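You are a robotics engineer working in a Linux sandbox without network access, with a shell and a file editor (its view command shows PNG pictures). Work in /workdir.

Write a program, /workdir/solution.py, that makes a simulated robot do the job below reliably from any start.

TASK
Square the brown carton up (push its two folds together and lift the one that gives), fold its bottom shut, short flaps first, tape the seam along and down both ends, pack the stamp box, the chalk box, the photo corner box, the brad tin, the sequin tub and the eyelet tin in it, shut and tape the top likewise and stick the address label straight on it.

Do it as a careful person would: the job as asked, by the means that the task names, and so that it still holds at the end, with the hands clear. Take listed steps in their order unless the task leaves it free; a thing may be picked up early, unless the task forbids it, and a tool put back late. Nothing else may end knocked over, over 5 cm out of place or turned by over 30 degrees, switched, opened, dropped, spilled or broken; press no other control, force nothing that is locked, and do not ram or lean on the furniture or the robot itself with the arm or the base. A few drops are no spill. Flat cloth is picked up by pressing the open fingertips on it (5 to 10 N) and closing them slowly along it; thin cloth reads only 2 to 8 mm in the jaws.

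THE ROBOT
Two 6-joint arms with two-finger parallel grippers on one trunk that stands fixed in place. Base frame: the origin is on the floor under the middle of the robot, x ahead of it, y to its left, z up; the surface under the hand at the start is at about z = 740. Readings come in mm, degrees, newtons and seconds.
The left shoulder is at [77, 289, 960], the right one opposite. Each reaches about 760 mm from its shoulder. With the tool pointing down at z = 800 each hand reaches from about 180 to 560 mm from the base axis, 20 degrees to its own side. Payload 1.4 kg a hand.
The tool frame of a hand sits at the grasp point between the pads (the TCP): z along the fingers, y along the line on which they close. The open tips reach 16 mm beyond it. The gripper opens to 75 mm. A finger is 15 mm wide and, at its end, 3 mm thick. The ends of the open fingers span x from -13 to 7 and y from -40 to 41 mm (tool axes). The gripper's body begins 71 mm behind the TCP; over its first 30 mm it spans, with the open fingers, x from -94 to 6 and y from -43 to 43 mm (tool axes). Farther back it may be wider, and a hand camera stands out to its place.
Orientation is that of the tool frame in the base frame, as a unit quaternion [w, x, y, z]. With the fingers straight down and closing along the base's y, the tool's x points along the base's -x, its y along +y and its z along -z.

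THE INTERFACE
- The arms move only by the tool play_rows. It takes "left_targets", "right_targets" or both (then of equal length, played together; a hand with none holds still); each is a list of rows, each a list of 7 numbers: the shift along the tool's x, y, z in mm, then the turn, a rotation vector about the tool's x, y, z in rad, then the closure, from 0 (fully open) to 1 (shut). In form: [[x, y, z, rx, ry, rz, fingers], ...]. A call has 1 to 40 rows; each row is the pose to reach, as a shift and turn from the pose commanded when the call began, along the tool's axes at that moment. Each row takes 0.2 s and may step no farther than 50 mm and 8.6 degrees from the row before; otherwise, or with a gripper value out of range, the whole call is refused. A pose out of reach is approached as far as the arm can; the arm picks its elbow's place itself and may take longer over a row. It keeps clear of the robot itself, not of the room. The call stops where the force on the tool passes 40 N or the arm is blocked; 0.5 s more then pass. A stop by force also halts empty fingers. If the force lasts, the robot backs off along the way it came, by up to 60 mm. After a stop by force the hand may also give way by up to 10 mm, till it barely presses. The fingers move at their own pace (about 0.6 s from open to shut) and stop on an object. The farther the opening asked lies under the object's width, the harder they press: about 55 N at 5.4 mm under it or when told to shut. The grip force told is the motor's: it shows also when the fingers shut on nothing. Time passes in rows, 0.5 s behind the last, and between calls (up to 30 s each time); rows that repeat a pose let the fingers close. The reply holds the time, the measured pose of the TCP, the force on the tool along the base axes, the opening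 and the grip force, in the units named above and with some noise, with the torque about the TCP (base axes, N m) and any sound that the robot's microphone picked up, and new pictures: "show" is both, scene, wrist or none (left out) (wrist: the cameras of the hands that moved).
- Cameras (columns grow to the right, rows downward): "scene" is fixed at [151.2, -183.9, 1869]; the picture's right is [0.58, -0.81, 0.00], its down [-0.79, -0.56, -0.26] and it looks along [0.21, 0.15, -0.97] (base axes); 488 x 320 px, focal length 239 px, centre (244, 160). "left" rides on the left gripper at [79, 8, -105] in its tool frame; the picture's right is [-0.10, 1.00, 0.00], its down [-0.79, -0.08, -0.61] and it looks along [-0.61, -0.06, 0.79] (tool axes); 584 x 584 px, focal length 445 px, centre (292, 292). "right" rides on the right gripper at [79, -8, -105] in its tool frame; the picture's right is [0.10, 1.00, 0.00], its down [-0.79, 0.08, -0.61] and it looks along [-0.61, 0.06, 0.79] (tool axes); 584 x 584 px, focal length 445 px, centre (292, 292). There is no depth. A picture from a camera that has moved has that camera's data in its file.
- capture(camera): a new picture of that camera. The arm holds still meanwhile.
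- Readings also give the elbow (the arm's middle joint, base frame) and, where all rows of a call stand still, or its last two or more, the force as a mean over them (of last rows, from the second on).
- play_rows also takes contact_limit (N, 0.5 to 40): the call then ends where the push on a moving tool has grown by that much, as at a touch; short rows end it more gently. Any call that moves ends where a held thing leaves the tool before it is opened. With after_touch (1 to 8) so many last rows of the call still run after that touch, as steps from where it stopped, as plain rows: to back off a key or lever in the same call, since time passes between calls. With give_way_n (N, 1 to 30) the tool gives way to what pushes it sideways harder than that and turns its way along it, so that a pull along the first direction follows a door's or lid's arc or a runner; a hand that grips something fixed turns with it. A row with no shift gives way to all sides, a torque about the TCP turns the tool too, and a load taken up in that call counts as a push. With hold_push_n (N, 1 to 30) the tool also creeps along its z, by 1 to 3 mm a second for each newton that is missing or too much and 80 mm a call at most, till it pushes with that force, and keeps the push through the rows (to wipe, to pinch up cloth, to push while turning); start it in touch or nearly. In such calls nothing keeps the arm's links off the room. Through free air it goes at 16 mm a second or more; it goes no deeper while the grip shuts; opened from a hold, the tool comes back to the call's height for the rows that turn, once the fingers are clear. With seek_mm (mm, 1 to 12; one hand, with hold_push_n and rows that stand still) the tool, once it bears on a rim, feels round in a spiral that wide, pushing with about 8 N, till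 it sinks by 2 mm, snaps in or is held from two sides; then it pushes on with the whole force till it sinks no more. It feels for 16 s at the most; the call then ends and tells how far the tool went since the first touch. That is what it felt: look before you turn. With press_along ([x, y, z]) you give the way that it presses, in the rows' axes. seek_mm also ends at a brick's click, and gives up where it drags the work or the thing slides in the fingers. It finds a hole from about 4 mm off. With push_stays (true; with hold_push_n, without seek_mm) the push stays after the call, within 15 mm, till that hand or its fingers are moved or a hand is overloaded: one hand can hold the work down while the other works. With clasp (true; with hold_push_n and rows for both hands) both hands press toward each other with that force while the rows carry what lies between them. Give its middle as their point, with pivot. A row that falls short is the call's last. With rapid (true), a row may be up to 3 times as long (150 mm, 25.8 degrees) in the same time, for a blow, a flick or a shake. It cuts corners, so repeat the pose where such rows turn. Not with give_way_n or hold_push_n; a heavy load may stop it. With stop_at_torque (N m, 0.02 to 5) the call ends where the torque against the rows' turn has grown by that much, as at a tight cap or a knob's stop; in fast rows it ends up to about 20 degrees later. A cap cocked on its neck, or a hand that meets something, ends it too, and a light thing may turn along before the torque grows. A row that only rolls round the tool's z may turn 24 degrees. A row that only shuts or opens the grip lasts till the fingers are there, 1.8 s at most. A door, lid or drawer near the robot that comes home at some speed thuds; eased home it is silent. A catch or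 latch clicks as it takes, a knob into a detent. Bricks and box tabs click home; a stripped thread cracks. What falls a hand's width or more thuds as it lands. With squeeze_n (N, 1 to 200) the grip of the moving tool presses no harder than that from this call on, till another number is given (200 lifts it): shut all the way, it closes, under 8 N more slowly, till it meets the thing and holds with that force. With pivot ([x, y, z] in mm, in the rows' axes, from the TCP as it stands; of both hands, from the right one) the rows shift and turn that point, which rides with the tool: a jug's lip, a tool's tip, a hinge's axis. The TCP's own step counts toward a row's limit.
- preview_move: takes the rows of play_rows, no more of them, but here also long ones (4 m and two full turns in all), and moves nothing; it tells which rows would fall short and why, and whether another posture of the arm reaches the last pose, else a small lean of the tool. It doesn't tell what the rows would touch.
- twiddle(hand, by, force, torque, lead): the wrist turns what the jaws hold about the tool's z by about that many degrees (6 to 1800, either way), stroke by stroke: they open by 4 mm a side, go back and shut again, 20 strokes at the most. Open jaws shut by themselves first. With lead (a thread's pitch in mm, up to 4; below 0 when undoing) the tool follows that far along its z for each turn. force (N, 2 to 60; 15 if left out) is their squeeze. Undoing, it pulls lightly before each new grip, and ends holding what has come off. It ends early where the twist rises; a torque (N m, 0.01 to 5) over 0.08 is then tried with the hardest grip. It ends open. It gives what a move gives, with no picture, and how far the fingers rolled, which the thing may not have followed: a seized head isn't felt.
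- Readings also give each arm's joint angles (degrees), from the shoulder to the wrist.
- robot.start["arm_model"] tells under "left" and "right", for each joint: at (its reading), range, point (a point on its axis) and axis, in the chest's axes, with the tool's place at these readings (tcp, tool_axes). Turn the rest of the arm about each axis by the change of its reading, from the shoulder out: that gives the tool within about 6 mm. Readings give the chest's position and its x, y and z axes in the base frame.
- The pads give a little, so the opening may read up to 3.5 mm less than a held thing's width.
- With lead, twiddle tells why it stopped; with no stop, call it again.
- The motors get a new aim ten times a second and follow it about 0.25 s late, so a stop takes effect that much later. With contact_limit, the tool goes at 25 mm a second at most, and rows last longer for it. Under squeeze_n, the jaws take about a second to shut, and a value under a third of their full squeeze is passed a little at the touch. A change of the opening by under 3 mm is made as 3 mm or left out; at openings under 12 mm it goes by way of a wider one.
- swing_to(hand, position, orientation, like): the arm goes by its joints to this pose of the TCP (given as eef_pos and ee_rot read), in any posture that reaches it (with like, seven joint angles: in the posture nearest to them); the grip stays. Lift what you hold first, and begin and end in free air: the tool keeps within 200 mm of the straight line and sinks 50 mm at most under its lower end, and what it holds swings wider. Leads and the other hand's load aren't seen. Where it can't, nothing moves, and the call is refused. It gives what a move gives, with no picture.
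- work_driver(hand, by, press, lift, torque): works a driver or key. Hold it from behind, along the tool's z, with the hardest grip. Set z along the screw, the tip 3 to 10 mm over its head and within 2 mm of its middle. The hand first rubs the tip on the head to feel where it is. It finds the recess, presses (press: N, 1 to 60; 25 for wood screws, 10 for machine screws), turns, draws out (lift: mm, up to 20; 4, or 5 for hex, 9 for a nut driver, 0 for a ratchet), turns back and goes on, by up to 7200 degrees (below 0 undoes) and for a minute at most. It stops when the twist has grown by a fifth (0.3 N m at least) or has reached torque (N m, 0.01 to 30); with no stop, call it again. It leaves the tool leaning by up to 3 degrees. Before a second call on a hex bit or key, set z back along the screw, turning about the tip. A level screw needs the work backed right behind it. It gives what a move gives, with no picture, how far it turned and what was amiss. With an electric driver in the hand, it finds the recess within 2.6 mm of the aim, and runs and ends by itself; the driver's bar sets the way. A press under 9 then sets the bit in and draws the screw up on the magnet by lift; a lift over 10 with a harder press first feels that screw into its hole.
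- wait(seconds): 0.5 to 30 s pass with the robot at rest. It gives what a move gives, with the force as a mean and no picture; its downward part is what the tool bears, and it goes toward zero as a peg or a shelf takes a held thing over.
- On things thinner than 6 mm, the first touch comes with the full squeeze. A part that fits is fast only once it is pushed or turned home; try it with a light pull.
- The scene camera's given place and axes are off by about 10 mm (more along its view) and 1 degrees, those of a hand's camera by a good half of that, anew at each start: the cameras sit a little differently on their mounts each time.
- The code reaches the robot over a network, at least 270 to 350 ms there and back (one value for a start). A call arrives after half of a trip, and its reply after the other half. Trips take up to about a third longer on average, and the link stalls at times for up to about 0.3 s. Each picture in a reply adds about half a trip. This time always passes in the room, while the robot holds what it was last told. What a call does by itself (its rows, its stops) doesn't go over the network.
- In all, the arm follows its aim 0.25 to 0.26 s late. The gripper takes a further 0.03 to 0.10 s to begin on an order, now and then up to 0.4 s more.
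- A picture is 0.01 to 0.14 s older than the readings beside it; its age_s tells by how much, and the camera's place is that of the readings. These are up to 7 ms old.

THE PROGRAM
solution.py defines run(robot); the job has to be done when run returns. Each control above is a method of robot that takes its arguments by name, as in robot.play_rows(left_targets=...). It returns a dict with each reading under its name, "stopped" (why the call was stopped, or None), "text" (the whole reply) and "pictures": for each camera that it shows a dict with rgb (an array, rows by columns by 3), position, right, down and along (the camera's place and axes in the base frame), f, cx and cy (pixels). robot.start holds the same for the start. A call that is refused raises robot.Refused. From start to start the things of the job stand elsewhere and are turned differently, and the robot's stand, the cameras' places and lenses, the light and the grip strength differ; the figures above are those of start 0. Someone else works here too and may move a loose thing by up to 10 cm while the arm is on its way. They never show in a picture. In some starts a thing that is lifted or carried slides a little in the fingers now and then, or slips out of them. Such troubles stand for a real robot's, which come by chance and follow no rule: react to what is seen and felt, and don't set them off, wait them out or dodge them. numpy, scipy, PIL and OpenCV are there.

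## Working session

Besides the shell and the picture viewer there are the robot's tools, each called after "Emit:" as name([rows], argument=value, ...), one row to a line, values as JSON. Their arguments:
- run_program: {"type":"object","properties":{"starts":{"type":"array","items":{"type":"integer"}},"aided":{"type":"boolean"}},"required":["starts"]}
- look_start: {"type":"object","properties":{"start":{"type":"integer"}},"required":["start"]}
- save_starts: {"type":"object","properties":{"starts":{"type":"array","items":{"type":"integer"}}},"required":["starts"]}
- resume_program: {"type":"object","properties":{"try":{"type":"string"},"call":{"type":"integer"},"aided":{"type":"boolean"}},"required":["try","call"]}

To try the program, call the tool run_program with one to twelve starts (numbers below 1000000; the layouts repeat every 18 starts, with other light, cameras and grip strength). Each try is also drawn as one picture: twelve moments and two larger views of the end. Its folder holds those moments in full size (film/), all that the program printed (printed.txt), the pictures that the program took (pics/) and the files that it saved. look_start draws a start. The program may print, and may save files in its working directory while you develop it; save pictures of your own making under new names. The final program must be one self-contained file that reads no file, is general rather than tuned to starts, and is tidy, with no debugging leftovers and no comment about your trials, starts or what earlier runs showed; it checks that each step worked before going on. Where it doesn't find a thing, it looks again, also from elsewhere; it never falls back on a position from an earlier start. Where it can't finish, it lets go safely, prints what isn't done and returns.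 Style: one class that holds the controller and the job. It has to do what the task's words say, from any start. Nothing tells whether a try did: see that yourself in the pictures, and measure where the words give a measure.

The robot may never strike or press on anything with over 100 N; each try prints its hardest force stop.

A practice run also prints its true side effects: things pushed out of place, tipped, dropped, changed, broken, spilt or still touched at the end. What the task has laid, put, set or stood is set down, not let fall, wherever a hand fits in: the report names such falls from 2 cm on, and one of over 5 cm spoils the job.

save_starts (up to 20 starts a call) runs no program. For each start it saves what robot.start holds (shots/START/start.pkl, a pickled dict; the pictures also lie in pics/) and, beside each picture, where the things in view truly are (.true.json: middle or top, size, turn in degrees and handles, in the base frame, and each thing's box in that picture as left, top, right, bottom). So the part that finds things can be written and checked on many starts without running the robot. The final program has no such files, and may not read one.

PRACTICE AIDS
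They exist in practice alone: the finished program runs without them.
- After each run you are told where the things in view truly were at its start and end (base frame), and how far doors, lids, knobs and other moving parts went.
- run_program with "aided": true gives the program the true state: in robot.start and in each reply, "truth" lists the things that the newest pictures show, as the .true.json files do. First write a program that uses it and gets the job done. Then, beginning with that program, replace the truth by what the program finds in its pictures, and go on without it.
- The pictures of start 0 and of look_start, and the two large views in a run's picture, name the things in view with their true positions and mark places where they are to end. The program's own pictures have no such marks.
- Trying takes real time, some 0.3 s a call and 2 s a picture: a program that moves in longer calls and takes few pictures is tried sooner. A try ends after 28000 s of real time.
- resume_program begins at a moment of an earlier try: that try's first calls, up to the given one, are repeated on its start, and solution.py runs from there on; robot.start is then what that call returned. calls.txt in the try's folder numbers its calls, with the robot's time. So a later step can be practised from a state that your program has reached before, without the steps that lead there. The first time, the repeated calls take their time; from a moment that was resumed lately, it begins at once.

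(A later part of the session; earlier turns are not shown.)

Emit:
run_program(starts=[89,88,79,80,78,76,77,86,87,73,74,72], aided=true)

```text
start 89: the program ran to its end; ended at 2252 s after 866 calls; force stops 1, the hardest at 40 N; side effects: none; picture: runs/137_start89/film.png
truly, at the start (base frame, mm): brown carton middle [325.0, 70.0, 743.0], turned -90.0 degrees; stamp box middle [215.0, -266.0, 755.0], turned 18.0 degrees; brown carton inside top [280.0, 70.0, 825.0], turned -90.0 degrees; chalk box middle [278.0, -507.0, 751.0], turned -77.0 degrees; photo corner box middle [487.0, 21.0, 758.0], turned 83.0 degrees; brad tin middle [326.0, -375.0, 752.0], turned -107.0 degrees; sequin tub middle [413.0, -235.0, 760.0], turned -68.0 degrees; eyelet tin middle [517.0, 445.0, 755.0], turned -70.0 degrees; address label middle [445.0, -408.0, 815.0], turned -90.0 degrees; brown carton left bottom flap middle [238.0, 100.0, 750.0], turned to 0.0 degrees (shut 90.0, open 0.0); brown carton front bottom flap middle [234.0, 70.0, 743.0], turned to 0.0 degrees (shut 90.0, open 0.0); brown carton left wall middle [325.0, 100.0, 750.0], turned to 2.0 degrees (shut 90.0, open 0.0); brown carton back bottom flap middle [234.0, -90.0, 753.0], turned to 0.0 degrees (shut 90.0, open 0.0); brown carton back wall middle [325.0, -90.0, 753.0], turned to 178.0 degrees (shut 90.0, open 0.0); brown carton left top flap middle [412.0, 100.0, 750.0], turned to 0.0 degrees (shut 90.0, open 0.0); brown carton front top flap middle [416.0, 70.0, 743.0], turned to 0.0 degrees (shut 90.0, open 0.0)
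truly, at the end (base frame, mm): brown carton middle [387.0, -71.0, 794.0], turned -179.0 degrees; stamp box middle [215.0, -266.0, 755.0], turned 18.0 degrees; brown carton inside top [386.0, 11.0, 750.0], turned -179.0 degrees; chalk box middle [278.0, -507.0, 751.0], turned -77.0 degrees; photo corner box middle [257.0, -334.0, 757.0], turned -90.0 degrees; brad tin middle [326.0, -375.0, 752.0], turned -107.0 degrees; sequin tub middle [413.0, -235.0, 760.0], turned -68.0 degrees; eyelet tin middle [517.0, 445.0, 755.0], turned -70.0 degrees; address label middle [445.0, -408.0, 815.0], turned -90.0 degrees; red tape gun middle [368.0, 271.0, 769.0], turned -1.0 degrees; brown carton back top flap middle [380.0, 91.0, 886.0], turned to 1.5 degrees (shut 90.0, open 0.0); label feeder middle [471.0, -408.0, 777.0], turned -90.0 degrees; brown carton front top flap middle [387.0, -70.0, 885.0], turned to 1.4 degrees (shut 90.0, open 0.0); brown carton back wall middle [380.0, 93.0, 795.0], turned to 91.4 degrees (shut 90.0, open 0.0); brown carton right top flap middle [273.0, 8.0, 882.0], turned to 1.0 degrees (shut 90.0, open 0.0); brown carton right wall middle [272.0, 9.0, 794.0], turned to 88.6 degrees (shut 90.0, open 0.0)
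truly, parts that move: brown carton left bottom flap turns from 90 (shut) to 0 (open) degrees: 0 at the start, 0 to 151.7 on the way, 89.7 at the end; brown carton front bottom flap turns from 90 (shut) to 0 (open) degrees: 0 at the start, -2.9 to 90.3 on the way, 89.9 at the end; brown carton left wall turns from 90 (shut) to 0 (open) degrees: 2 at the start, 2 to 135 on the way, 88.6 at the end; brown carton back bottom flap turns from 90 (shut) to 0 (open) degrees: 0 at the start, -3.4 to 90.3 on the way, 89.7 at the end; brown carton back wall turns from 90 (shut) to 0 (open) degrees: 178 at the start, 45 to 178 on the way, 91.4 at the end; brown carton left top flap turns from 90 (shut) to 0 (open) degrees: 0 at the start, 0 to 3 on the way, 0.8 at the end; brown carton front top flap turns from 90 (shut) to 0 (open) degrees: 0 at the start, -0.3 to 12.3 on the way, 1.4 at the end; brown carton back top flap turns from 90 (shut) to 0 (open) degrees: 0 at the start, -3.4 to 9.4 on the way, 1.5 at the end
In stand_up, the carton is not as it should be.
In stand_up, the carton is not as it should be.
In stand_up, the carton is not as it should be.
In stand_up, the carton is not as it should be.
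In stand_up, the carton is not as it should be.
In stand_up, the carton is not as it should be.
In turn_upright, the carton is not as it should be.
In turn_upright, the carton is not as it should be.
In turn_upright, the carton is not as it should be.
In turn_upright, the carton is not as it should be.
In turn_upright, a move was stopped (stopped in row 15 (right hand): the force on the tool passed its limit at 40 N (the readings are from after the stop); the commanded pose is now the measured one).
In turn_upright, the carton is not as it should be.
In turn_upright, the carton is not as it should be.
In turn_upright, the carton is not as it should be.
FAILED 13 turning it upright
time 2208.6

start 88: the program ran to its end; ended at 1509 s after 603 calls; force stops 0; side effects: none; picture: runs/137_start88/film.png
truly, at the start (base frame, mm): brown carton middle [442.0, 60.0, 743.0], turned -98.0 degrees; stamp box middle [303.0, -273.0, 755.0], turned -13.0 degrees; brown carton inside top [398.0, 67.0, 825.0], turned -98.0 degrees; chalk box middle [409.0, -263.0, 752.0], turned 91.0 degrees; photo corner box middle [631.0, -279.0, 757.0], turned -57.0 degrees; brad tin middle [383.0, -420.0, 752.0], turned -87.0 degrees; sequin tub middle [600.0, -182.0, 760.0], turned -162.0 degrees; eyelet tin middle [598.0, 393.0, 755.0], turned -142.0 degrees; address label middle [504.0, -451.0, 815.0], turned -124.0 degrees; brown carton right bottom flap middle [328.0, -115.0, 746.0], turned to -0.0 degrees (shut 90.0, open 0.0); brown carton front bottom flap middle [352.0, 74.0, 743.0], turned to 0.0 degrees (shut 90.0, open 0.0); brown carton left bottom flap middle [360.0, 103.0, 750.0], turned to 0.0 degrees (shut 90.0, open 0.0); brown carton right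 wall middle [414.0, -128.0, 746.0], turned to 2.0 degrees (shut 90.0, open 0.0); brown carton back bottom flap middle [328.0, -85.0, 753.0], turned to 0.0 degrees (shut 90.0, open 0.0); brown carton back wall middle [419.0, -98.0, 753.0], turned to 178.0 degrees (shut 90.0, open 0.0); brown carton right top flap middle [501.0, -141.0, 746.0], turned to -0.0 degrees (shut 90.0, open 0.0)
truly, at the end (base frame, mm): stamp box middle [303.0, -273.0, 755.0], turned -13.0 degrees; brown carton inside top [561.0, -93.0, 918.0], turned -9.0 degrees; chalk box middle [409.0, -263.0, 752.0], turned 91.0 degrees; photo corner box middle [631.0, -279.0, 757.0], turned -57.0 degrees; brad tin middle [383.0, -420.0, 752.0], turned -87.0 degrees; sequin tub middle [482.0, -331.0, 759.0], turned -72.0 degrees; eyelet tin middle [598.0, 393.0, 755.0], turned -142.0 degrees; address label middle [504.0, -451.0, 815.0], turned -124.0 degrees; red tape gun middle [461.0, 266.0, 769.0], turned 2.0 degrees; brown carton left wall middle [453.0, -76.0, 873.0], turned to 87.6 degrees (shut 90.0, open 0.0); label feeder middle [526.0, -465.0, 777.0], turned -124.0 degrees; brown carton front bottom flap middle [554.0, -133.0, 924.0], turned to 90.0 degrees (shut 90.0, open 0.0); brown carton left top flap middle [454.0, -76.0, 786.0], turned to 0.8 degrees (shut 90.0, open 0.0); brown carton front top flap middle [548.0, -173.0, 782.0], turned to 0.9 degrees (shut 90.0, open 0.0); brown carton back bottom flap middle [573.0, -53.0, 924.0], turned to 89.6 degrees (shut 90.0, open 0.0)
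truly, parts that move: brown carton right bottom flap turns from 90 (shut) to 0 (open) degrees: -0 at the start, -0 to 143.7 on the way, 89.7 at the end; brown carton front bottom flap turns from 90 (shut) to 0 (open) degrees: 0 at the start, -3.7 to 90.3 on the way, 90 at the end; brown carton left bottom flap turns from 90 (shut) to 0 (open) degrees: 0 at the start, -0.3 to 155.4 on the way, 93.8 at the end; brown carton right wall turns from 90 (shut) to 0 (open) degrees: 2 at the start, 2 to 135 on the way, 87.6 at the end; brown carton back bottom flap turns from 90 (shut) to 0 (open) degrees: 0 at the start, -3.6 to 90.3 on the way, 89.6 at the end; brown carton back wall turns from 90 (shut) to 0 (open) degrees: 178 at the start, 45 to 178 on the way, 92.4 at the end; brown carton right top flap turns from 90 (shut) to 0 (open) degrees: -0 at the start, -0 to -0 on the way, 0 at the end; brown carton left wall turns from 90 (shut) to 0 (open) degrees: 2 at the start, 2 to 135 on the way, 87.6 at the end
In fold_short_flaps, the carton does not follow the fingers.
In turn_upright, the carton is not as it should be.
In turn_upright, the carton is not as it should be.
In turn_upright, the carton is not as it should be.
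In turn_for_packing, the flap is not between the fingers.
In turn_for_packing, the flap is not between the fingers.
In turn_for_packing, the flap is not between the fingers.
In turn_for_packing, the flap is not between the fingers.
In turn_for_packing, the flap is not between the fingers.
In turn_for_packing, the flap is not between the fingers.
In turn_for_packing, the flap is not between the fingers.
In turn_for_packing, the flap is not between the fingers.
FAILED 14 turning it for packing
time 1474.5

start 79: the program ran to its end; ended at 2169 s after 826 calls; force stops 0; side effects: none; picture: runs/137_start79/film.png
truly, at the start (base frame, mm): brown carton middle [467.0, 139.0, 743.0], turned -74.0 degrees; stamp box middle [370.0, -193.0, 755.0], turned -103.0 degrees; brown carton inside top [424.0, 126.0, 825.0], turned -74.0 degrees; chalk box middle [536.0, -210.0, 751.0], turned 43.0 degrees; photo corner box middle [683.0, -207.0, 757.0], turned 166.0 degrees; brad tin middle [350.0, -332.0, 752.0], turned -103.0 degrees; sequin tub middle [492.0, -299.0, 759.0], turned -82.0 degrees; eyelet tin middle [712.0, 353.0, 755.0], turned 77.0 degrees; address label middle [647.0, -326.0, 815.0], turned -109.0 degrees; brown carton left bottom flap middle [374.0, 143.0, 750.0], turned to 0.0 degrees (shut 90.0, open 0.0); brown carton front bottom flap middle [379.0, 113.0, 743.0], turned to 0.0 degrees (shut 90.0, open 0.0); brown carton left wall middle [458.0, 168.0, 750.0], turned to 2.0 degrees (shut 90.0, open 0.0); brown carton back bottom flap middle [424.0, -40.0, 753.0], turned to 0.0 degrees (shut 90.0, open 0.0); brown carton right bottom flap middle [436.0, -68.0, 746.0], turned to -0.0 degrees (shut 90.0, open 0.0); brown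 carton back wall middle [512.0, -15.0, 753.0], turned to 178.0 degrees (shut 90.0, open 0.0); brown carton left top flap middle [542.0, 192.0, 750.0], turned to 0.0 degrees (shut 90.0, open 0.0)
truly, at the end (base frame, mm): brown carton middle [475.0, -52.0, 794.0], turned -155.0 degrees; address label middle [453.0, -14.0, 846.0], turned -66.0 degrees; brown carton back wall middle [404.0, 96.0, 794.0], turned to 90.3 degrees (shut 90.0, open 0.0); red tape gun middle [493.0, 412.0, 769.0], turned 1.0 degrees; brown carton back top flap middle [422.0, 59.0, 845.0], turned to 89.9 degrees (shut 90.0, open 0.0); brown carton right wall middle [339.0, -26.0, 794.0], turned to 89.7 degrees (shut 90.0, open 0.0); brown carton left top flap middle [504.0, 52.0, 841.0], turned to 90.0 degrees (shut 90.0, open 0.0); brown carton front top flap middle [458.0, -15.0, 844.0], turned to 90.3 degrees (shut 90.0, open 0.0); brown carton left wall middle [541.0, 70.0, 794.0], turned to 89.7 degrees (shut 90.0, open 0.0)
truly, parts that move: brown carton left bottom flap turns from 90 (shut) to 0 (open) degrees: 0 at the start, -0.5 to 155.8 on the way, 89.7 at the end; brown carton front bottom flap turns from 90 (shut) to 0 (open) degrees: 0 at the start, -5.1 to 90.4 on the way, 90 at the end; brown carton left wall turns from 90 (shut) to 0 (open) degrees: 2 at the start, 2 to 135 on the way, 89.7 at the end; brown carton back bottom flap turns from 90 (shut) to 0 (open) degrees: 0 at the start, -3 to 90.4 on the way, 90 at the end; brown carton right bottom flap turns from 90 (shut) to 0 (open) degrees: -0 at the start, -0 to 150 on the way, 89.7 at the end; brown carton back wall turns from 90 (shut) to 0 (open) degrees: 178 at the start, 45 to 178 on the way, 90.3 at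 the end; brown carton left top flap turns from 90 (shut) to 0 (open) degrees: 0 at the start, 0 to 139 on the way, 90 at the end; brown carton front top flap turns from 90 (shut) to 0 (open) degrees: 0 at the start, 0 to 90.3 on the way, 90.3 at the end
In stand_up, the carton is not as it should be.
In stand_up, the carton is not as it should be.
In stand_up, the carton is not as it should be.
time 2168.7

start 80: the program ran to its end; ended at 1371 s after 515 calls; force stops 0; side effects: none; picture: runs/137_start80/film.png
truly, at the start (base frame, mm): brown carton middle [499.0, 87.0, 743.0], turned -106.0 degrees; stamp box middle [333.0, -220.0, 755.0], turned -19.0 degrees; brown carton inside top [457.0, 100.0, 825.0], turned -106.0 degrees; chalk box middle [406.0, -310.0, 751.0], turned 7.0 degrees; photo corner box middle [498.0, -488.0, 757.0], turned -173.0 degrees; brad tin middle [406.0, -416.0, 752.0], turned -1.0 degrees; sequin tub middle [533.0, -311.0, 759.0], turned 54.0 degrees; eyelet tin middle [691.0, 493.0, 755.0], turned 92.0 degrees; address label middle [709.0, -276.0, 815.0], turned -106.0 degrees; brown carton back bottom flap middle [367.0, -40.0, 753.0], turned to 0.0 degrees (shut 90.0, open 0.0); brown carton front bottom flap middle [412.0, 113.0, 743.0], turned to 0.0 degrees (shut 90.0, open 0.0); brown carton right bottom flap middle [362.0, -70.0, 746.0], turned to -0.0 degrees (shut 90.0, open 0.0); brown carton left bottom flap middle [424.0, 141.0, 750.0], turned to 0.0 degrees (shut 90.0, open 0.0); brown carton back wall middle [454.0, -66.0, 753.0], turned to 178.0 degrees (shut 90.0, open 0.0); brown carton left wall middle [508.0, 116.0, 750.0], turned to 2.0 degrees (shut 90.0, open 0.0); brown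 carton back top flap middle [542.0, -92.0, 753.0], turned to 0.0 degrees (shut 90.0, open 0.0)
truly, at the end (base frame, mm): brown carton middle [338.0, 14.0, 743.0], turned -90.0 degrees; stamp box middle [543.0, -391.0, 755.0], turned 1.0 degrees; chalk box middle [406.0, -310.0, 751.0], turned 7.0 degrees; brad tin middle [406.0, -416.0, 752.0], turned -1.0 degrees; sequin tub middle [533.0, -311.0, 759.0], turned 54.0 degrees; eyelet tin middle [691.0, 493.0, 755.0], turned 92.0 degrees; address label middle [709.0, -276.0, 815.0], turned -106.0 degrees; brown carton left bottom flap middle [251.0, 124.0, 825.0], turned to 0.0 degrees (shut 90.0, open 0.0); brown carton left wall middle [338.0, 123.0, 825.0], turned to 87.9 degrees (shut 90.0, open 0.0); brown carton right bottom flap middle [250.0, -100.0, 825.0], turned to 0.4 degrees (shut 90.0, open 0.0); brown carton right wall middle [337.0, -100.0, 825.0], turned to 87.9 degrees (shut 90.0, open 0.0); brown carton left top flap middle [425.0, 122.0, 825.0], turned to 1.3 degrees (shut 90.0, open 0.0); brown carton right top flap middle [425.0, -100.0, 825.0], turned to 0.9 degrees (shut 90.0, open 0.0); brown carton back bottom flap middle [246.0, 9.0, 906.0], turned to 0.9 degrees (shut 90.0, open 0.0); brown carton back wall middle [338.0, 9.0, 907.0], turned to 92.1 degrees (shut 90.0, open 0.0); red tape gun middle [534.0, 337.0, 769.0], turned -9.0 degrees
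truly, parts that move: brown carton back bottom flap turns from 90 (shut) to 0 (open) degrees: 0 at the start, 0 to 0.9 on the way, 0.9 at the end; brown carton front bottom flap turns from 90 (shut) to 0 (open) degrees: 0 at the start, 0 to 1.2 on the way, 0.7 at the end; brown carton right bottom flap turns from 90 (shut) to 0 (open) degrees: -0 at the start, -0 to 0.4 on the way, 0.4 at the end; brown carton left bottom flap turns from 90 (shut) to 0 (open) degrees: 0 at the start, 0 to 0 on the way, 0 at the end; brown carton back wall turns from 90 (shut) to 0 (open) degrees: 178 at the start, 45 to 178 on the way, 92.1 at the end; brown carton left wall turns from 90 (shut) to 0 (open) degrees: 2 at the start, 2 to 135 on the way, 87.9 at the end; brown carton back top flap turns from 90 (shut) to 0 (open) degrees: 0 at the start, 0 to 0.6 on the way, 0.6 at the end; brown carton left top flap turns from 90 (shut) to 0 (open) degrees: 0 at the start, 0 to 3.8 on the way, 1.3 at the end
In stand_up, the carton is not as it should be.
In stand_up, the carton is not as it should be.
In stand_up, the carton is not as it should be.
In stand_up, the carton is not as it should be.
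In stand_up, the carton is not as it should be.
In stand_up, the carton is not as it should be.
In stand_up, the carton is not as it should be.
In stand_up, the carton is not as it should be.
FAILED 9 standing it bottom up
time 1327.3

start 78: the program ran to its end; ended at 2030 s after 765 calls; force stops 0; side effects: none; picture: runs/137_start78/film.png
truly, at the start (base frame, mm): brown carton middle [410.0, 116.0, 743.0], turned -80.0 degrees; stamp box middle [370.0, -229.0, 755.0], turned 179.0 degrees; brown carton inside top [366.0, 109.0, 825.0], turned -80.0 degrees; chalk box middle [332.0, -416.0, 751.0], turned -32.0 degrees; photo corner box middle [531.0, -206.0, 758.0], turned -72.0 degrees; brad tin middle [527.0, -468.0, 752.0], turned 127.0 degrees; sequin tub middle [438.0, -360.0, 759.0], turned 22.0 degrees; eyelet tin middle [667.0, 333.0, 755.0], turned -106.0 degrees; address label middle [597.0, -345.0, 815.0], turned -79.0 degrees; brown carton right bottom flap middle [357.0, -86.0, 746.0], turned to -0.0 degrees (shut 90.0, open 0.0); brown carton back bottom flap middle [348.0, -57.0, 753.0], turned to 0.0 degrees (shut 90.0, open 0.0); brown carton left bottom flap middle [319.0, 131.0, 750.0], turned to 0.0 degrees (shut 90.0, open 0.0); brown carton right wall middle [443.0, -71.0, 746.0], turned to 2.0 degrees (shut 90.0, open 0.0); brown carton front bottom flap middle [320.0, 100.0, 743.0], turned to 0.0 degrees (shut 90.0, open 0.0); brown carton back wall middle [438.0, -41.0, 753.0], turned to 178.0 degrees (shut 90.0, open 0.0); brown carton left wall middle [405.0, 146.0, 750.0], turned to 2.0 degrees (shut 90.0, open 0.0)
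truly, at the end (base frame, mm): brown carton middle [538.0, -189.0, 873.0], turned -9.0 degrees; stamp box middle [370.0, -229.0, 755.0], turned 179.0 degrees; chalk box middle [332.0, -416.0, 751.0], turned -32.0 degrees; photo corner box middle [340.0, -331.0, 757.0], turned 59.0 degrees; brad tin middle [527.0, -468.0, 752.0], turned 127.0 degrees; sequin tub middle [438.0, -360.0, 759.0], turned 22.0 degrees; eyelet tin middle [667.0, 333.0, 755.0], turned -106.0 degrees; address label middle [597.0, -345.0, 815.0], turned -79.0 degrees; red tape gun middle [428.0, 356.0, 769.0], turned -17.0 degrees; brown carton left wall middle [443.0, -92.0, 874.0], turned to 87.7 degrees (shut 90.0, open 0.0); brown carton left bottom flap middle [483.0, -100.0, 920.0], turned to 90.1 degrees (shut 90.0, open 0.0); brown carton front bottom flap middle [544.0, -150.0, 923.0], turned to 90.0 degrees (shut 90.0, open 0.0); brown carton left top flap middle [442.0, -91.0, 787.0], turned to 0.8 degrees (shut 90.0, open 0.0); brown carton front top flap middle [537.0, -188.0, 781.0], turned to 1.7 degrees (shut 90.0, open 0.0); brown carton back bottom flap middle [563.0, -69.0, 924.0], turned to 89.8 degrees (shut 90.0, open 0.0); label feeder middle [623.0, -340.0, 777.0], turned -79.0 degrees
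truly, parts that move: brown carton right bottom flap turns from 90 (shut) to 0 (open) degrees: -0 at the start, -0.3 to 145.3 on the way, 89.7 at the end; brown carton back bottom flap turns from 90 (shut) to 0 (open) degrees: 0 at the start, -4.8 to 90.3 on the way, 89.8 at the end; brown carton left bottom flap turns from 90 (shut) to 0 (open) degrees: 0 at the start, 0 to 150.2 on the way, 90.1 at the end; brown carton right wall turns from 90 (shut) to 0 (open) degrees: 2 at the start, 2 to 135 on the way, 87.7 at the end; brown carton front bottom flap turns from 90 (shut) to 0 (open) degrees: 0 at the start, -3.9 to 90.3 on the way, 90 at the end; brown carton back wall turns from 90 (shut) to 0 (open) degrees: 178 at the start, 45 to 178 on the way, 92.3 at the end; brown carton left wall turns from 90 (shut) to 0 (open) degrees: 2 at the start, 2 to 135 on the way, 87.7 at the end; brown carton left top flap turns from 90 (shut) to 0 (open) degrees: 0 at the start, 0 to 1.5 on the way, 0.8 at the end
In stand_up, the carton is not as it should be.
In stand_up, the carton is not as it should be.
In stand_up, the carton is not as it should be.
In stand_up, the carton is not as it should be.
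In stand_up, the carton is not as it should be.
In stand_up, the carton is not as it should be.
In stand_up, the carton is not as it should be.
In turn_for_packing, the flap is not between the fingers.
In turn_for_packing, the flap is not between the fingers.
In turn_for_packing, the flap is not between the fingers.
In turn_for_packing, the flap is not between the fingers.
In turn_for_packing, the flap is not between the fingers.
In turn_for_packing, the flap is not between the fingers.
In turn_for_packing, the flap is not between the fingers.
In turn_for_packing, the flap is not between the fingers.
FAILED 14 turning it for packing
time 1992.2

start 76: the program ran to its end; ended at 1850 s after 707 calls; force stops 0; side effects: none; picture: runs/137_start76/film.png
truly, at the start (base frame, mm): brown carton middle [431.0, 120.0, 743.0], turned -91.0 degrees; brown carton inside top [386.0, 122.0, 825.0], turned -91.0 degrees; chalk box middle [536.0, -197.0, 751.0], turned -91.0 degrees; photo corner box middle [649.0, 14.0, 758.0], turned -108.0 degrees; brad tin middle [497.0, -379.0, 752.0], turned -57.0 degrees; sequin tub middle [464.0, -174.0, 759.0], turned 63.0 degrees; eyelet tin middle [569.0, 547.0, 755.0], turned 162.0 degrees; address label middle [600.0, -330.0, 815.0], turned -92.0 degrees; brown carton left bottom flap middle [344.0, 153.0, 750.0], turned to 0.0 degrees (shut 90.0, open 0.0); brown carton back bottom flap middle [335.0, -37.0, 753.0], turned to 0.0 degrees (shut 90.0, open 0.0); brown carton left wall middle [431.0, 151.0, 750.0], turned to 2.0 degrees (shut 90.0, open 0.0); brown carton front bottom flap middle [339.0, 123.0, 743.0], turned to 0.0 degrees (shut 90.0, open 0.0); brown carton back wall middle [427.0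, -39.0, 753.0], turned to 178.0 degrees (shut 90.0, open 0.0); brown carton left top flap middle [519.0, 148.0, 750.0], turned to 0.0 degrees (shut 90.0, open 0.0); brown carton front top flap middle [522.0, 118.0, 743.0], turned to 0.0 degrees (shut 90.0, open 0.0); brown carton back top flap middle [518.0, -42.0, 753.0], turned to 0.0 degrees (shut 90.0, open 0.0)
truly, at the end (base frame, mm): brown carton middle [384.0, -69.0, 794.0], turned -180.0 degrees; stamp box middle [368.0, -372.0, 755.0], turned -114.0 degrees; chalk box middle [419.0, -290.0, 751.0], turned 149.0 degrees; photo corner box middle [342.0, -244.0, 757.0], turned -121.0 degrees; brad tin middle [497.0, -379.0, 752.0], turned -57.0 degrees; sequin tub middle [518.0, -249.0, 759.0], turned -117.0 degrees; eyelet tin middle [569.0, 547.0, 755.0], turned 162.0 degrees; address label middle [600.0, -330.0, 815.0], turned -92.0 degrees; brown carton back top flap middle [377.0, 94.0, 886.0], turned to 1.5 degrees (shut 90.0, open 0.0); brown carton front top flap middle [384.0, -68.0, 885.0], turned to 1.5 degrees (shut 90.0, open 0.0); red tape gun middle [472.0, 405.0, 769.0], turned 8.0 degrees; brown carton back wall middle [377.0, 95.0, 794.0], turned to 92.4 degrees (shut 90.0, open 0.0); brown carton right top flap middle [269.0, 12.0, 882.0], turned to 0.9 degrees (shut 90.0, open 0.0); brown carton right wall middle [269.0, 12.0, 794.0], turned to 87.6 degrees (shut 90.0, open 0.0); brown carton left top flap middle [492.0, 14.0, 882.0], turned to 0.6 degrees (shut 90.0, open 0.0); label feeder middle [626.0, -331.0, 777.0], turned -92.0 degrees
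truly, parts that move: brown carton left bottom flap turns from 90 (shut) to 0 (open) degrees: 0 at the start, -0.2 to 154.7 on the way, 90.9 at the end; brown carton back bottom flap turns from 90 (shut) to 0 (open) degrees: 0 at the start, -4 to 90.4 on the way, 89.9 at the end; brown carton left wall turns from 90 (shut) to 0 (open) degrees: 2 at the start, 2 to 135 on the way, 87.6 at the end; brown carton front bottom flap turns from 90 (shut) to 0 (open) degrees: 0 at the start, -5.6 to 90.4 on the way, 89.9 at the end; brown carton back wall turns from 90 (shut) to 0 (open) degrees: 178 at the start, 45 to 178 on the way, 92.4 at the end; brown carton left top flap turns from 90 (shut) to 0 (open) degrees: 0 at the start, 0 to 4.4 on the way, 0.6 at the end; brown carton front top flap turns from 90 (shut) to 0 (open) degrees: 0 at the start, -1.3 to 12.7 on the way, 1.5 at the end; brown carton back top flap turns from 90 (shut) to 0 (open) degrees: 0 at the start, 0 to 12.5 on the way, 1.5 at the end
In stand_up, the carton is not as it should be.
In stand_up, the carton is not as it should be.
In stand_up, the carton is not as it should be.
In turn_upright, the left hand cannot reach [730. -37. 864.].
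In turn_upright, the carton is not as it should be.
In turn_upright, the carton is not as it should be.
In turn_upright, the carton is not as it should be.
In turn_upright, the carton is not as it should be.
In turn_upright, the carton is not as it should be.
In turn_upright, the carton is not as it should be.
In turn_upright, the carton is not as it should be.
FAILED 13 turning it upright
time 1808.0

start 77: the program ran to its end; ended at 1326 s after 521 calls; force stops 0; side effects: none; picture: runs/137_start77/film.png
truly, at the start (base frame, mm): stamp box middle [375.0, -326.0, 755.0], turned 76.0 degrees; brown carton inside top [342.0, 30.0, 825.0], turned -101.0 degrees; chalk box middle [336.0, -433.0, 751.0], turned -77.0 degrees; photo corner box middle [589.0, 1.0, 758.0], turned -76.0 degrees; brad tin middle [458.0, -380.0, 752.0], turned -150.0 degrees; eyelet tin middle [671.0, 257.0, 755.0], turned 134.0 degrees; address label middle [618.0, -450.0, 815.0], turned -94.0 degrees; red tape gun middle [421.0, 232.0, 769.0], turned 1.0 degrees; brown carton left bottom flap middle [306.0, 68.0, 750.0], turned to 0.0 degrees (shut 90.0, open 0.0); brown carton left wall middle [391.0, 51.0, 750.0], turned to 2.0 degrees (shut 90.0, open 0.0); brown carton right top flap middle [435.0, -182.0, 746.0], turned to -0.0 degrees (shut 90.0, open 0.0); brown carton back bottom flap middle [265.0, -118.0, 753.0], turned to 0.0 degrees (shut 90.0, open 0.0); brown carton back wall middle [355.0, -135.0, 753.0], turned to 178.0 degrees (shut 90.0, open 0.0)
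truly, at the end (base frame, mm): brown carton middle [561.0, -197.0, 873.0], turned -6.0 degrees; stamp box middle [375.0, -326.0, 755.0], turned 76.0 degrees; chalk box middle [336.0, -433.0, 751.0], turned -77.0 degrees; photo corner box middle [565.0, 331.0, 757.0], turned 1.0 degrees; brad tin middle [458.0, -380.0, 752.0], turned -150.0 degrees; sequin tub middle [598.0, -255.0, 760.0], turned 132.0 degrees; eyelet tin middle [663.0, 369.0, 755.0], turned -146.0 degrees; red tape gun middle [417.0, 229.0, 769.0], turned 1.0 degrees; brown carton left wall middle [462.0, -103.0, 873.0], turned to 87.6 degrees (shut 90.0, open 0.0); brown carton front bottom flap middle [565.0, -156.0, 924.0], turned to 90.0 degrees (shut 90.0, open 0.0); brown carton left top flap middle [462.0, -103.0, 786.0], turned to 0.8 degrees (shut 90.0, open 0.0); brown carton front top flap middle [561.0, -196.0, 782.0], turned to 1.3 degrees (shut 90.0, open 0.0); brown carton back bottom flap middle [581.0, -75.0, 924.0], turned to 89.8 degrees (shut 90.0, open 0.0); label feeder middle [644.0, -452.0, 777.0], turned -94.0 degrees
truly, parts that move: brown carton left bottom flap turns from 90 (shut) to 0 (open) degrees: 0 at the start, -0.1 to 156.2 on the way, 94.2 at the end; brown carton left wall turns from 90 (shut) to 0 (open) degrees: 2 at the start, 2 to 135 on the way, 87.6 at the end; brown carton right top flap turns from 90 (shut) to 0 (open) degrees: -0 at the start, -0 to -0 on the way, 0 at the end; brown carton back bottom flap turns from 90 (shut) to 0 (open) degrees: 0 at the start, -1.2 to 90.3 on the way, 89.8 at the end; brown carton back wall turns from 90 (shut) to 0 (open) degrees: 178 at the start, 45 to 178 on the way, 92.4 at the end; brown carton back top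 flap turns from 90 (shut) to 0 (open) degrees: 0 at the start, -4.6 to 1.7 on the way, -1.7 at the end; brown carton left top flap turns from 90 (shut) to 0 (open) degrees: 0 at the start, 0 to 3.9 on the way, 0.8 at the end; brown carton front top flap turns from 90 (shut) to 0 (open) degrees: 0 at the start, -0.3 to 5.4 on the way, 1.3 at the end
In fold_short_flaps, a move was stopped (a pose was out of reach).
In turn_for_packing, the flap is not between the fingers.
In turn_for_packing, the flap is not between the fingers.
In turn_for_packing, the flap is not between the fingers.
In turn_for_packing, the flap is not between the fingers.
In turn_for_packing, the flap is not between the fingers.
In turn_for_packing, the flap is not between the fingers.
In turn_for_packing, the flap is not between the fingers.
In turn_for_packing, the flap is not between the fingers.
FAILED 14 turning it for packing
time 1289.7

start 86: the program ran to its end; ended at 1423 s after 553 calls; force stops 0; side effects: none; picture: runs/137_start86/film.png
truly, at the start (base frame, mm): brown carton middle [490.0, 121.0, 743.0], turned -101.0 degrees; stamp box middle [443.0, -290.0, 755.0], turned -103.0 degrees; brown carton inside top [446.0, 130.0, 825.0], turned -101.0 degrees; chalk box middle [474.0, -189.0, 752.0], turned -35.0 degrees; photo corner box middle [579.0, -196.0, 758.0], turned -158.0 degrees; brad tin middle [372.0, -446.0, 752.0], turned -86.0 degrees; sequin tub middle [525.0, -338.0, 759.0], turned 179.0 degrees; eyelet tin middle [694.0, 460.0, 755.0], turned 10.0 degrees; address label middle [610.0, -375.0, 815.0], turned -91.0 degrees; brown carton front bottom flap middle [400.0, 138.0, 743.0], turned to 0.0 degrees (shut 90.0, open 0.0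); brown carton left bottom flap middle [410.0, 167.0, 750.0], turned to 0.0 degrees (shut 90.0, open 0.0); brown carton right bottom flap middle [368.0, -49.0, 746.0], turned to -0.0 degrees (shut 90.0, open 0.0); brown carton back bottom flap middle [370.0, -19.0, 753.0], turned to 0.0 degrees (shut 90.0, open 0.0); brown carton right wall middle [454.0, -66.0, 746.0], turned to 2.0 degrees (shut 90.0, open 0.0); brown carton back wall middle [460.0, -36.0, 753.0], turned to 178.0 degrees (shut 90.0, open 0.0); brown carton left wall middle [496.0, 151.0, 750.0], turned to 2.0 degrees (shut 90.0, open 0.0)
truly, at the end (base frame, mm): brown carton middle [612.0, -175.0, 873.0], turned -10.0 degrees; stamp box middle [443.0, -290.0, 755.0], turned -103.0 degrees; chalk box middle [458.0, -409.0, 751.0], turned -60.0 degrees; photo corner box middle [518.0, -253.0, 757.0], turned -91.0 degrees; brad tin middle [372.0, -446.0, 752.0], turned -86.0 degrees; sequin tub middle [525.0, -338.0, 759.0], turned 179.0 degrees; eyelet tin middle [694.0, 460.0, 755.0], turned 10.0 degrees; address label middle [610.0, -375.0, 815.0], turned -91.0 degrees; red tape gun middle [532.0, 330.0, 769.0], turned -3.0 degrees; brown carton left wall middle [519.0, -76.0, 873.0], turned to 87.6 degrees (shut 90.0, open 0.0); brown carton left bottom flap middle [559.0, -84.0, 917.0], turned to 93.5 degrees (shut 90.0, open 0.0); brown carton left top flap middle [519.0, -76.0, 786.0], turned to 0.9 degrees (shut 90.0, open 0.0); brown carton front bottom flap middle [619.0, -135.0, 924.0], turned to 90.0 degrees (shut 90.0, open 0.0); label feeder middle [636.0, -376.0, 777.0], turned -91.0 degrees; brown carton front top flap middle [612.0, -174.0, 782.0], turned to 1.3 degrees (shut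 90.0, open 0.0)
truly, parts that move: brown carton front bottom flap turns from 90 (shut) to 0 (open) degrees: 0 at the start, -4.9 to 90.3 on the way, 90 at the end; brown carton left bottom flap turns from 90 (shut) to 0 (open) degrees: 0 at the start, 0 to 154.4 on the way, 93.5 at the end; brown carton right bottom flap turns from 90 (shut) to 0 (open) degrees: -0 at the start, -0 to 144.5 on the way, 89.8 at the end; brown carton back bottom flap turns from 90 (shut) to 0 (open) degrees: 0 at the start, -3.2 to 90.3 on the way, 89.8 at the end; brown carton right wall turns from 90 (shut) to 0 (open) degrees: 2 at the start, 2 to 135 on the way, 87.6 at the end; brown carton back wall turns from 90 (shut) to 0 (open) degrees: 178 at the start, 45 to 178 on the way, 92.4 at the end; brown carton left wall turns from 90 (shut) to 0 (open) degrees: 2 at the start, 2 to 135 on the way, 87.6 at the end; brown carton left top flap turns from 90 (shut) to 0 (open) degrees: 0 at the start, 0 to 3 on the way, 0.9 at the end
In stand_up, the carton is not as it should be.
In stand_up, the carton is not as it should be.
In turn_for_packing, the flap is not between the fingers.
In turn_for_packing, the flap is not between the fingers.
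In turn_for_packing, the flap is not between the fingers.
In turn_for_packing, the flap is not between the fingers.
In turn_for_packing, the flap is not between the fingers.
In turn_for_packing, the flap is not between the fingers.
In turn_for_packing, the flap is not between the fingers.
In turn_for_packing, the flap is not between the fingers.
FAILED 14 turning it for packing
time 1386.9

start 87: the program ran to its end; ended at 1225 s after 473 calls; force stops 0; side effects: none; picture: runs/137_start87/film.png
truly, at the start (base frame, mm): brown carton middle [472.0, 37.0, 743.0], turned -79.0 degrees; stamp box middle [415.0, -396.0, 755.0], turned -94.0 degrees; brown carton inside top [429.0, 29.0, 825.0], turned -79.0 degrees; chalk box middle [637.0, -282.0, 751.0], turned 91.0 degrees; photo corner box middle [495.0, -282.0, 757.0], turned -118.0 degrees; brad tin middle [481.0, -530.0, 752.0], turned -146.0 degrees; sequin tub middle [560.0, -465.0, 759.0], turned -102.0 degrees; eyelet tin middle [629.0, 436.0, 755.0], turned -117.0 degrees; address label middle [685.0, -430.0, 815.0], turned -74.0 degrees; brown carton left bottom flap middle [381.0, 51.0, 750.0], turned to 0.0 degrees (shut 90.0, open 0.0); brown carton front bottom flap middle [383.0, 20.0, 743.0], turned to 0.0 degrees (shut 90.0, open 0.0); brown carton right bottom flap middle [422.0, -166.0, 746.0], turned to -0.0 degrees (shut 90.0, open 0.0); brown carton back bottom flap middle [412.0, -137.0, 753.0], turned to 0.0 degrees (shut 90.0, open 0.0); brown carton left wall middle [467.0, 67.0, 750.0], turned to 2.0 degrees (shut 90.0, open 0.0); brown carton back wall middle [502.0, -120.0, 753.0], turned to 178.0 degrees (shut 90.0, open 0.0); brown carton left top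 flap middle [553.0, 83.0, 750.0], turned to 0.0 degrees (shut 90.0, open 0.0)
truly, at the end (base frame, mm): brown carton middle [608.0, -171.0, 873.0], turned -9.0 degrees; stamp box middle [415.0, -396.0, 755.0], turned -94.0 degrees; brown carton inside top [621.0, -90.0, 918.0], turned -9.0 degrees; chalk box middle [637.0, -282.0, 751.0], turned 91.0 degrees; photo corner box middle [495.0, -282.0, 757.0], turned -118.0 degrees; brad tin middle [481.0, -530.0, 752.0], turned -146.0 degrees; eyelet tin middle [629.0, 436.0, 755.0], turned -117.0 degrees; brown carton left wall middle [514.0, -72.0, 873.0], turned to 87.6 degrees (shut 90.0, open 0.0); brown carton left bottom flap middle [554.0, -81.0, 917.0], turned to 93.2 degrees (shut 90.0, open 0.0); brown carton left top flap middle [514.0, -73.0, 786.0], turned to 0.7 degrees (shut 90.0, open 0.0); red tape gun middle [597.0, 306.0, 769.0], turned -4.0 degrees; brown carton front bottom flap middle [614.0, -131.0, 924.0], turned to 90.0 degrees (shut 90.0, open 0.0); brown carton front top flap middle [608.0, -170.0, 782.0], turned to 1.3 degrees (shut 90.0, open 0.0)
truly, parts that move: brown carton left bottom flap turns from 90 (shut) to 0 (open) degrees: 0 at the start, 0 to 154.7 on the way, 93.2 at the end; brown carton front bottom flap turns from 90 (shut) to 0 (open) degrees: 0 at the start, -5 to 90.3 on the way, 90 at the end; brown carton right bottom flap turns from 90 (shut) to 0 (open) degrees: -0 at the start, -0 to 147.4 on the way, 89.8 at the end; brown carton back bottom flap turns from 90 (shut) to 0 (open) degrees: 0 at the start, -4 to 90.3 on the way, 89.8 at the end; brown carton left wall turns from 90 (shut) to 0 (open) degrees: 2 at the start, 2 to 135 on the way, 87.6 at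 the end; brown carton back wall turns from 90 (shut) to 0 (open) degrees: 178 at the start, 45 to 178 on the way, 92.4 at the end; brown carton left top flap turns from 90 (shut) to 0 (open) degrees: 0 at the start, 0 to 4.2 on the way, 0.7 at the end; brown carton front top flap turns from 90 (shut) to 0 (open) degrees: 0 at the start, -1.4 to 2.5 on the way, 1.3 at the end
In turn_for_packing, the flap is not between the fingers.
In turn_for_packing, the flap is not between the fingers.
In turn_for_packing, the flap is not between the fingers.
In turn_for_packing, the flap is not between the fingers.
In turn_for_packing, the flap is not between the fingers.
In turn_for_packing, the flap is not between the fingers.
In turn_for_packing, the flap is not between the fingers.
In turn_for_packing, the flap is not between the fingers.
FAILED 14 turning it for packing
time 1190.0

start 73: the program ran to its end; ended at 1305 s after 513 calls; force stops 0; side effects: none; picture: runs/137_start73/film.png
truly, at the start (base frame, mm): brown carton middle [325.0, 70.0, 743.0], turned -90.0 degrees; stamp box middle [219.0, -313.0, 755.0], turned 95.0 degrees; brown carton inside top [280.0, 70.0, 825.0], turned -90.0 degrees; chalk box middle [358.0, -280.0, 751.0], turned -110.0 degrees; photo corner box middle [498.0, -302.0, 757.0], turned 98.0 degrees; brad tin middle [348.0, -384.0, 752.0], turned -78.0 degrees; sequin tub middle [362.0, -471.0, 759.0], turned 23.0 degrees; eyelet tin middle [542.0, 438.0, 755.0], turned 54.0 degrees; address label middle [445.0, -408.0, 815.0], turned -90.0 degrees; brown carton left bottom flap middle [238.0, 100.0, 750.0], turned to 0.0 degrees (shut 90.0, open 0.0); brown carton front bottom flap middle [234.0, 70.0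, 743.0], turned to 0.0 degrees (shut 90.0, open 0.0); brown carton left wall middle [325.0, 100.0, 750.0], turned to 2.0 degrees (shut 90.0, open 0.0); brown carton right wall middle [325.0, -120.0, 746.0], turned to 2.0 degrees (shut 90.0, open 0.0); brown carton back bottom flap middle [234.0, -90.0, 753.0], turned to 0.0 degrees (shut 90.0, open 0.0); brown carton back wall middle [325.0, -90.0, 753.0], turned to 178.0 degrees (shut 90.0, open 0.0); brown carton right top flap middle [412.0, -120.0, 746.0], turned to -0.0 degrees (shut 90.0, open 0.0)
truly, at the end (base frame, mm): brown carton middle [532.0, -197.0, 873.0], turned 4.0 degrees; stamp box middle [219.0, -313.0, 755.0], turned 95.0 degrees; brown carton inside top [526.0, -116.0, 917.0], turned 4.0 degrees; chalk box middle [358.0, -280.0, 751.0], turned -110.0 degrees; photo corner box middle [498.0, -302.0, 757.0], turned 98.0 degrees; brad tin middle [348.0, -384.0, 752.0], turned -78.0 degrees; sequin tub middle [362.0, -471.0, 759.0], turned 23.0 degrees; eyelet tin middle [542.0, 438.0, 755.0], turned 54.0 degrees; address label middle [445.0, -408.0, 815.0], turned -90.0 degrees; red tape gun middle [368.0, 272.0, 769.0], turned 0.0 degrees; brown carton left wall middle [418.0, -123.0, 874.0], turned to 87.6 degrees (shut 90.0, open 0.0); label feeder middle [471.0, -408.0, 777.0], turned -90.0 degrees; brown carton left top flap middle [417.0, -123.0, 786.0], turned to 0.6 degrees (shut 90.0, open 0.0); brown carton front bottom flap middle [529.0, -156.0, 923.0], turned to 90.0 degrees (shut 90.0, open 0.0); brown carton front top flap middle [531.0, -196.0, 781.0], turned to 1.7 degrees (shut 90.0, open 0.0); brown carton back bottom flap middle [530.0, -74.0, 923.0], turned to 89.8 degrees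 (shut 90.0, open 0.0)
truly, parts that move: brown carton left bottom flap turns from 90 (shut) to 0 (open) degrees: 0 at the start, -0.5 to 155.3 on the way, 93.6 at the end; brown carton front bottom flap turns from 90 (shut) to 0 (open) degrees: 0 at the start, -3.6 to 90.4 on the way, 90 at the end; brown carton left wall turns from 90 (shut) to 0 (open) degrees: 2 at the start, 2 to 135 on the way, 87.6 at the end; brown carton right wall turns from 90 (shut) to 0 (open) degrees: 2 at the start, 2 to 135 on the way, 87.6 at the end; brown carton back bottom flap turns from 90 (shut) to 0 (open) degrees: 0 at the start, -4.5 to 90.3 on the way, 89.8 at the end; brown carton back wall turns from 90 (shut) to 0 (open) degrees: 178 at the start, 45 to 178 on the way, 92.4 at the end; brown carton right top flap turns from 90 (shut) to 0 (open) degrees: -0 at the start, -0 to 3.2 on the way, 2.3 at the end; brown carton left top flap turns from 90 (shut) to 0 (open) degrees: 0 at the start, 0 to 4.1 on the way, 0.6 at the end
In stand_up, the carton is not as it should be.
In stand_up, the carton is not as it should be.
In turn_for_packing, the flap is not between the fingers.
In turn_for_packing, the flap is not between the fingers.
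In turn_for_packing, the flap is not between the fingers.
In turn_for_packing, the flap is not between the fingers.
In turn_for_packing, the flap is not between the fingers.
In turn_for_packing, the flap is not between the fingers.
In turn_for_packing, the flap is not between the fingers.
In turn_for_packing, the flap is not between the fingers.
FAILED 14 turning it for packing
time 1270.1

start 74: the program ran to its end; ended at 1438 s after 576 calls; force stops 0; side effects: none; picture: runs/137_start74/film.png
truly, at the start (base frame, mm): brown carton middle [313.0, 27.0, 743.0], turned -100.0 degrees; brown carton inside top [269.0, 35.0, 825.0], turned -100.0 degrees; chalk box middle [492.0, -150.0, 752.0], turned 15.0 degrees; photo corner box middle [266.0, -284.0, 757.0], turned -134.0 degrees; sequin tub middle [471.0, -332.0, 759.0], turned 52.0 degrees; eyelet tin middle [498.0, 423.0, 755.0], turned -52.0 degrees; address label middle [412.0, -466.0, 815.0], turned -69.0 degrees; brown carton left wall middle [318.0, 57.0, 750.0], turned to 2.0 degrees (shut 90.0, open 0.0); brown carton left bottom flap middle [232.0, 73.0, 750.0], turned to 0.0 degrees (shut 90.0, open 0.0); brown carton front bottom flap middle [223.0, 44.0, 743.0], turned to 0.0 degrees (shut 90.0, open 0.0); brown carton back wall middle [284.0, -130.0, 753.0], turned to 178.0 degrees (shut 90.0, open 0.0); brown carton left top flap middle [404.0, 41.0, 750.0], turned to 0.0 degrees (shut 90.0, open 0.0); brown carton front top flap middle [403.0, 11.0, 743.0], turned to 0.0 degrees (shut 90.0, open 0.0); brown carton back bottom flap middle [194.0, -114.0, 753.0], turned to 0.0 degrees (shut 90.0, open 0.0); brown carton right wall middle [279.0, -160.0, 746.0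], turned to 2.0 degrees (shut 90.0, open 0.0); brown carton back top flap middle [374.0, -146.0, 753.0], turned to 0.0 degrees (shut 90.0, open 0.0)
truly, at the end (base frame, mm): brown carton middle [543.0, -167.0, 872.0], turned 5.0 degrees; stamp box middle [204.0, -378.0, 755.0], turned -36.0 degrees; brown carton inside top [536.0, -85.0, 917.0], turned 5.0 degrees; chalk box middle [600.0, -330.0, 751.0], turned 1.0 degrees; photo corner box middle [264.0, -327.0, 757.0], turned 90.0 degrees; brad tin middle [214.0, -496.0, 752.0], turned 18.0 degrees; sequin tub middle [471.0, -332.0, 759.0], turned 52.0 degrees; eyelet tin middle [498.0, 423.0, 755.0], turned -52.0 degrees; address label middle [412.0, -466.0, 815.0], turned -69.0 degrees; red tape gun middle [401.0, 291.0, 769.0], turned 4.0 degrees; label feeder middle [436.0, -457.0, 777.0], turned -69.0 degrees; brown carton left wall middle [428.0, -94.0, 874.0], turned to 87.6 degrees (shut 90.0, open 0.0); brown carton left bottom flap middle [469.0, -93.0, 918.0], turned to 93.2 degrees (shut 90.0, open 0.0); brown carton left top flap middle [428.0, -94.0, 786.0], turned to 0.8 degrees (shut 90.0, open 0.0); brown carton front bottom flap middle [540.0, -126.0, 923.0], turned to 89.9 degrees (shut 90.0, open 0.0); brown carton back bottom flap middle [539.0, -44.0, 923.0], turned to 89.7 degrees (shut 90.0, open 0.0)
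truly, parts that move: brown carton left wall turns from 90 (shut) to 0 (open) degrees: 2 at the start, 2 to 135 on the way, 87.6 at the end; brown carton left bottom flap turns from 90 (shut) to 0 (open) degrees: 0 at the start, 0 to 154.6 on the way, 93.2 at the end; brown carton front bottom flap turns from 90 (shut) to 0 (open) degrees: 0 at the start, -1.6 to 90.4 on the way, 89.9 at the end; brown carton back wall turns from 90 (shut) to 0 (open) degrees: 178 at the start, 45 to 178 on the way, 92.4 at the end; brown carton left top flap turns from 90 (shut) to 0 (open) degrees: 0 at the start, 0 to 4.1 on the way, 0.8 at the end; brown carton front top flap turns from 90 (shut) to 0 (open) degrees: 0 at the start, -0.1 to 2.6 on the way, 1.5 at the end; brown carton back bottom flap turns from 90 (shut) to 0 (open) degrees: 0 at the start, -1.1 to 90.4 on the way, 89.7 at the end; brown carton right wall turns from 90 (shut) to 0 (open) degrees: 2 at the start, 2 to 135 on the way, 87.6 at the end
In turn_upright, the carton is not as it should be.
In turn_upright, the carton is not as it should be.
In turn_upright, the carton is not as it should be.
In turn_upright, the carton is not as it should be.
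In turn_upright, the carton is not as it should be.
In turn_for_packing, the flap is not between the fingers.
In turn_for_packing, the flap is not between the fingers.
In turn_for_packing, the flap is not between the fingers.
In turn_for_packing, the flap is not between the fingers.
In turn_for_packing, the flap is not between the fingers.
In turn_for_packing, the flap is not between the fingers.
In turn_for_packing, the flap is not between the fingers.
In turn_for_packing, the flap is not between the fingers.
FAILED 14 turning it for packing
time 1403.0

start 72: the program ran to its end; ended at 1277 s after 500 calls; force stops 0; side effects: none; picture: runs/137_start72/film.png
truly, at the start (base frame, mm): brown carton middle [335.0, 109.0, 743.0], turned -78.0 degrees; stamp box middle [253.0, -226.0, 755.0], turned -111.0 degrees; brown carton inside top [291.0, 99.0, 825.0], turned -78.0 degrees; chalk box middle [398.0, -221.0, 751.0], turned -35.0 degrees; photo corner box middle [530.0, -193.0, 758.0], turned -120.0 degrees; sequin tub middle [615.0, -235.0, 759.0], turned 104.0 degrees; eyelet tin middle [593.0, 504.0, 755.0], turned -25.0 degrees; address label middle [485.0, -379.0, 815.0], turned -60.0 degrees; brown carton left wall middle [329.0, 138.0, 750.0], turned to 2.0 degrees (shut 90.0, open 0.0); brown carton left bottom flap middle [243.0, 119.0, 750.0], turned to 0.0 degrees (shut 90.0, open 0.0); brown carton front bottom flap middle [246.0, 89.0, 743.0], turned to 0.0 degrees (shut 90.0, open 0.0); brown carton left top flap middle [414.0, 157.0, 750.0], turned to 0.0 degrees (shut 90.0, open 0.0); brown carton front top flap middle [424.0, 128.0, 743.0], turned to 0.0 degrees (shut 90.0, open 0.0); brown carton back bottom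 flap middle [280.0, -67.0, 753.0], turned to 0.0 degrees (shut 90.0, open 0.0); brown carton back wall middle [369.0, -47.0, 753.0], turned to 178.0 degrees (shut 90.0, open 0.0); brown carton back top flap middle [458.0, -28.0, 753.0], turned to 0.0 degrees (shut 90.0, open 0.0)
truly, at the end (base frame, mm): stamp box middle [357.0, -330.0, 755.0], turned 150.0 degrees; brown carton inside top [538.0, -107.0, 917.0], turned 6.0 degrees; chalk box middle [265.0, -293.0, 751.0], turned -95.0 degrees; photo corner box middle [400.0, -251.0, 757.0], turned 179.0 degrees; brad tin middle [317.0, -395.0, 752.0], turned 94.0 degrees; sequin tub middle [615.0, -235.0, 759.0], turned 104.0 degrees; eyelet tin middle [593.0, 504.0, 755.0], turned -25.0 degrees; address label middle [485.0, -379.0, 815.0], turned -60.0 degrees; red tape gun middle [389.0, 330.0, 769.0], turned 1.0 degrees; brown carton left wall middle [429.0, -118.0, 872.0], turned to 87.6 degrees (shut 90.0, open 0.0); brown carton left bottom flap middle [470.0, -116.0, 916.0], turned to 93.5 degrees (shut 90.0, open 0.0); label feeder middle [507.0, -366.0, 777.0], turned -60.0 degrees; brown carton left top flap middle [430.0, -117.0, 785.0], turned to 0.9 degrees (shut 90.0, open 0.0); brown carton front bottom flap middle [542.0, -148.0, 922.0], turned to 90.1 degrees (shut 90.0, open 0.0); brown carton front top flap middle [546.0, -187.0, 780.0], turned to 1.1 degrees (shut 90.0, open 0.0); brown carton back bottom flap middle [540.0, -66.0, 923.0], turned to 89.7 degrees (shut 90.0, open 0.0)
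truly, parts that move: brown carton left wall turns from 90 (shut) to 0 (open) degrees: 2 at the start, 2 to 135 on the way, 87.6 at the end; brown carton left bottom flap turns from 90 (shut) to 0 (open) degrees: 0 at the start, -0.1 to 154.8 on the way, 93.5 at the end; brown carton front bottom flap turns from 90 (shut) to 0 (open) degrees: 0 at the start, -3.1 to 90.4 on the way, 90.1 at the end; brown carton left top flap turns from 90 (shut) to 0 (open) degrees: 0 at the start, 0 to 1.8 on the way, 0.9 at the end; brown carton front top flap turns from 90 (shut) to 0 (open) degrees: 0 at the start, 0 to 1.9 on the way, 1.1 at the end; brown carton back bottom flap turns from 90 (shut) to 0 (open) degrees: 0 at the start, -2.3 to 90.3 on the way, 89.7 at the end; brown carton back wall turns from 90 (shut) to 0 (open) degrees: 178 at the start, 45 to 178 on the way, 92.4 at the end; brown carton back top flap turns from 90 (shut) to 0 (open) degrees: 0 at the start, -4.1 to 1.9 on the way, -0.9 at the end
In fold_long_flaps, a move was stopped (a pose was out of reach).
In turn_for_packing, the flap is not between the fingers.
In turn_for_packing, the flap is not between the fingers.
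In turn_for_packing, the flap is not between the fingers.
In turn_for_packing, the flap is not between the fingers.
In turn_for_packing, the flap is not between the fingers.
In turn_for_packing, the flap is not between the fingers.
In turn_for_packing, the flap is not between the fingers.
In turn_for_packing, the flap is not between the fingers.
FAILED 14 turning it for packing
time 1239.1
```

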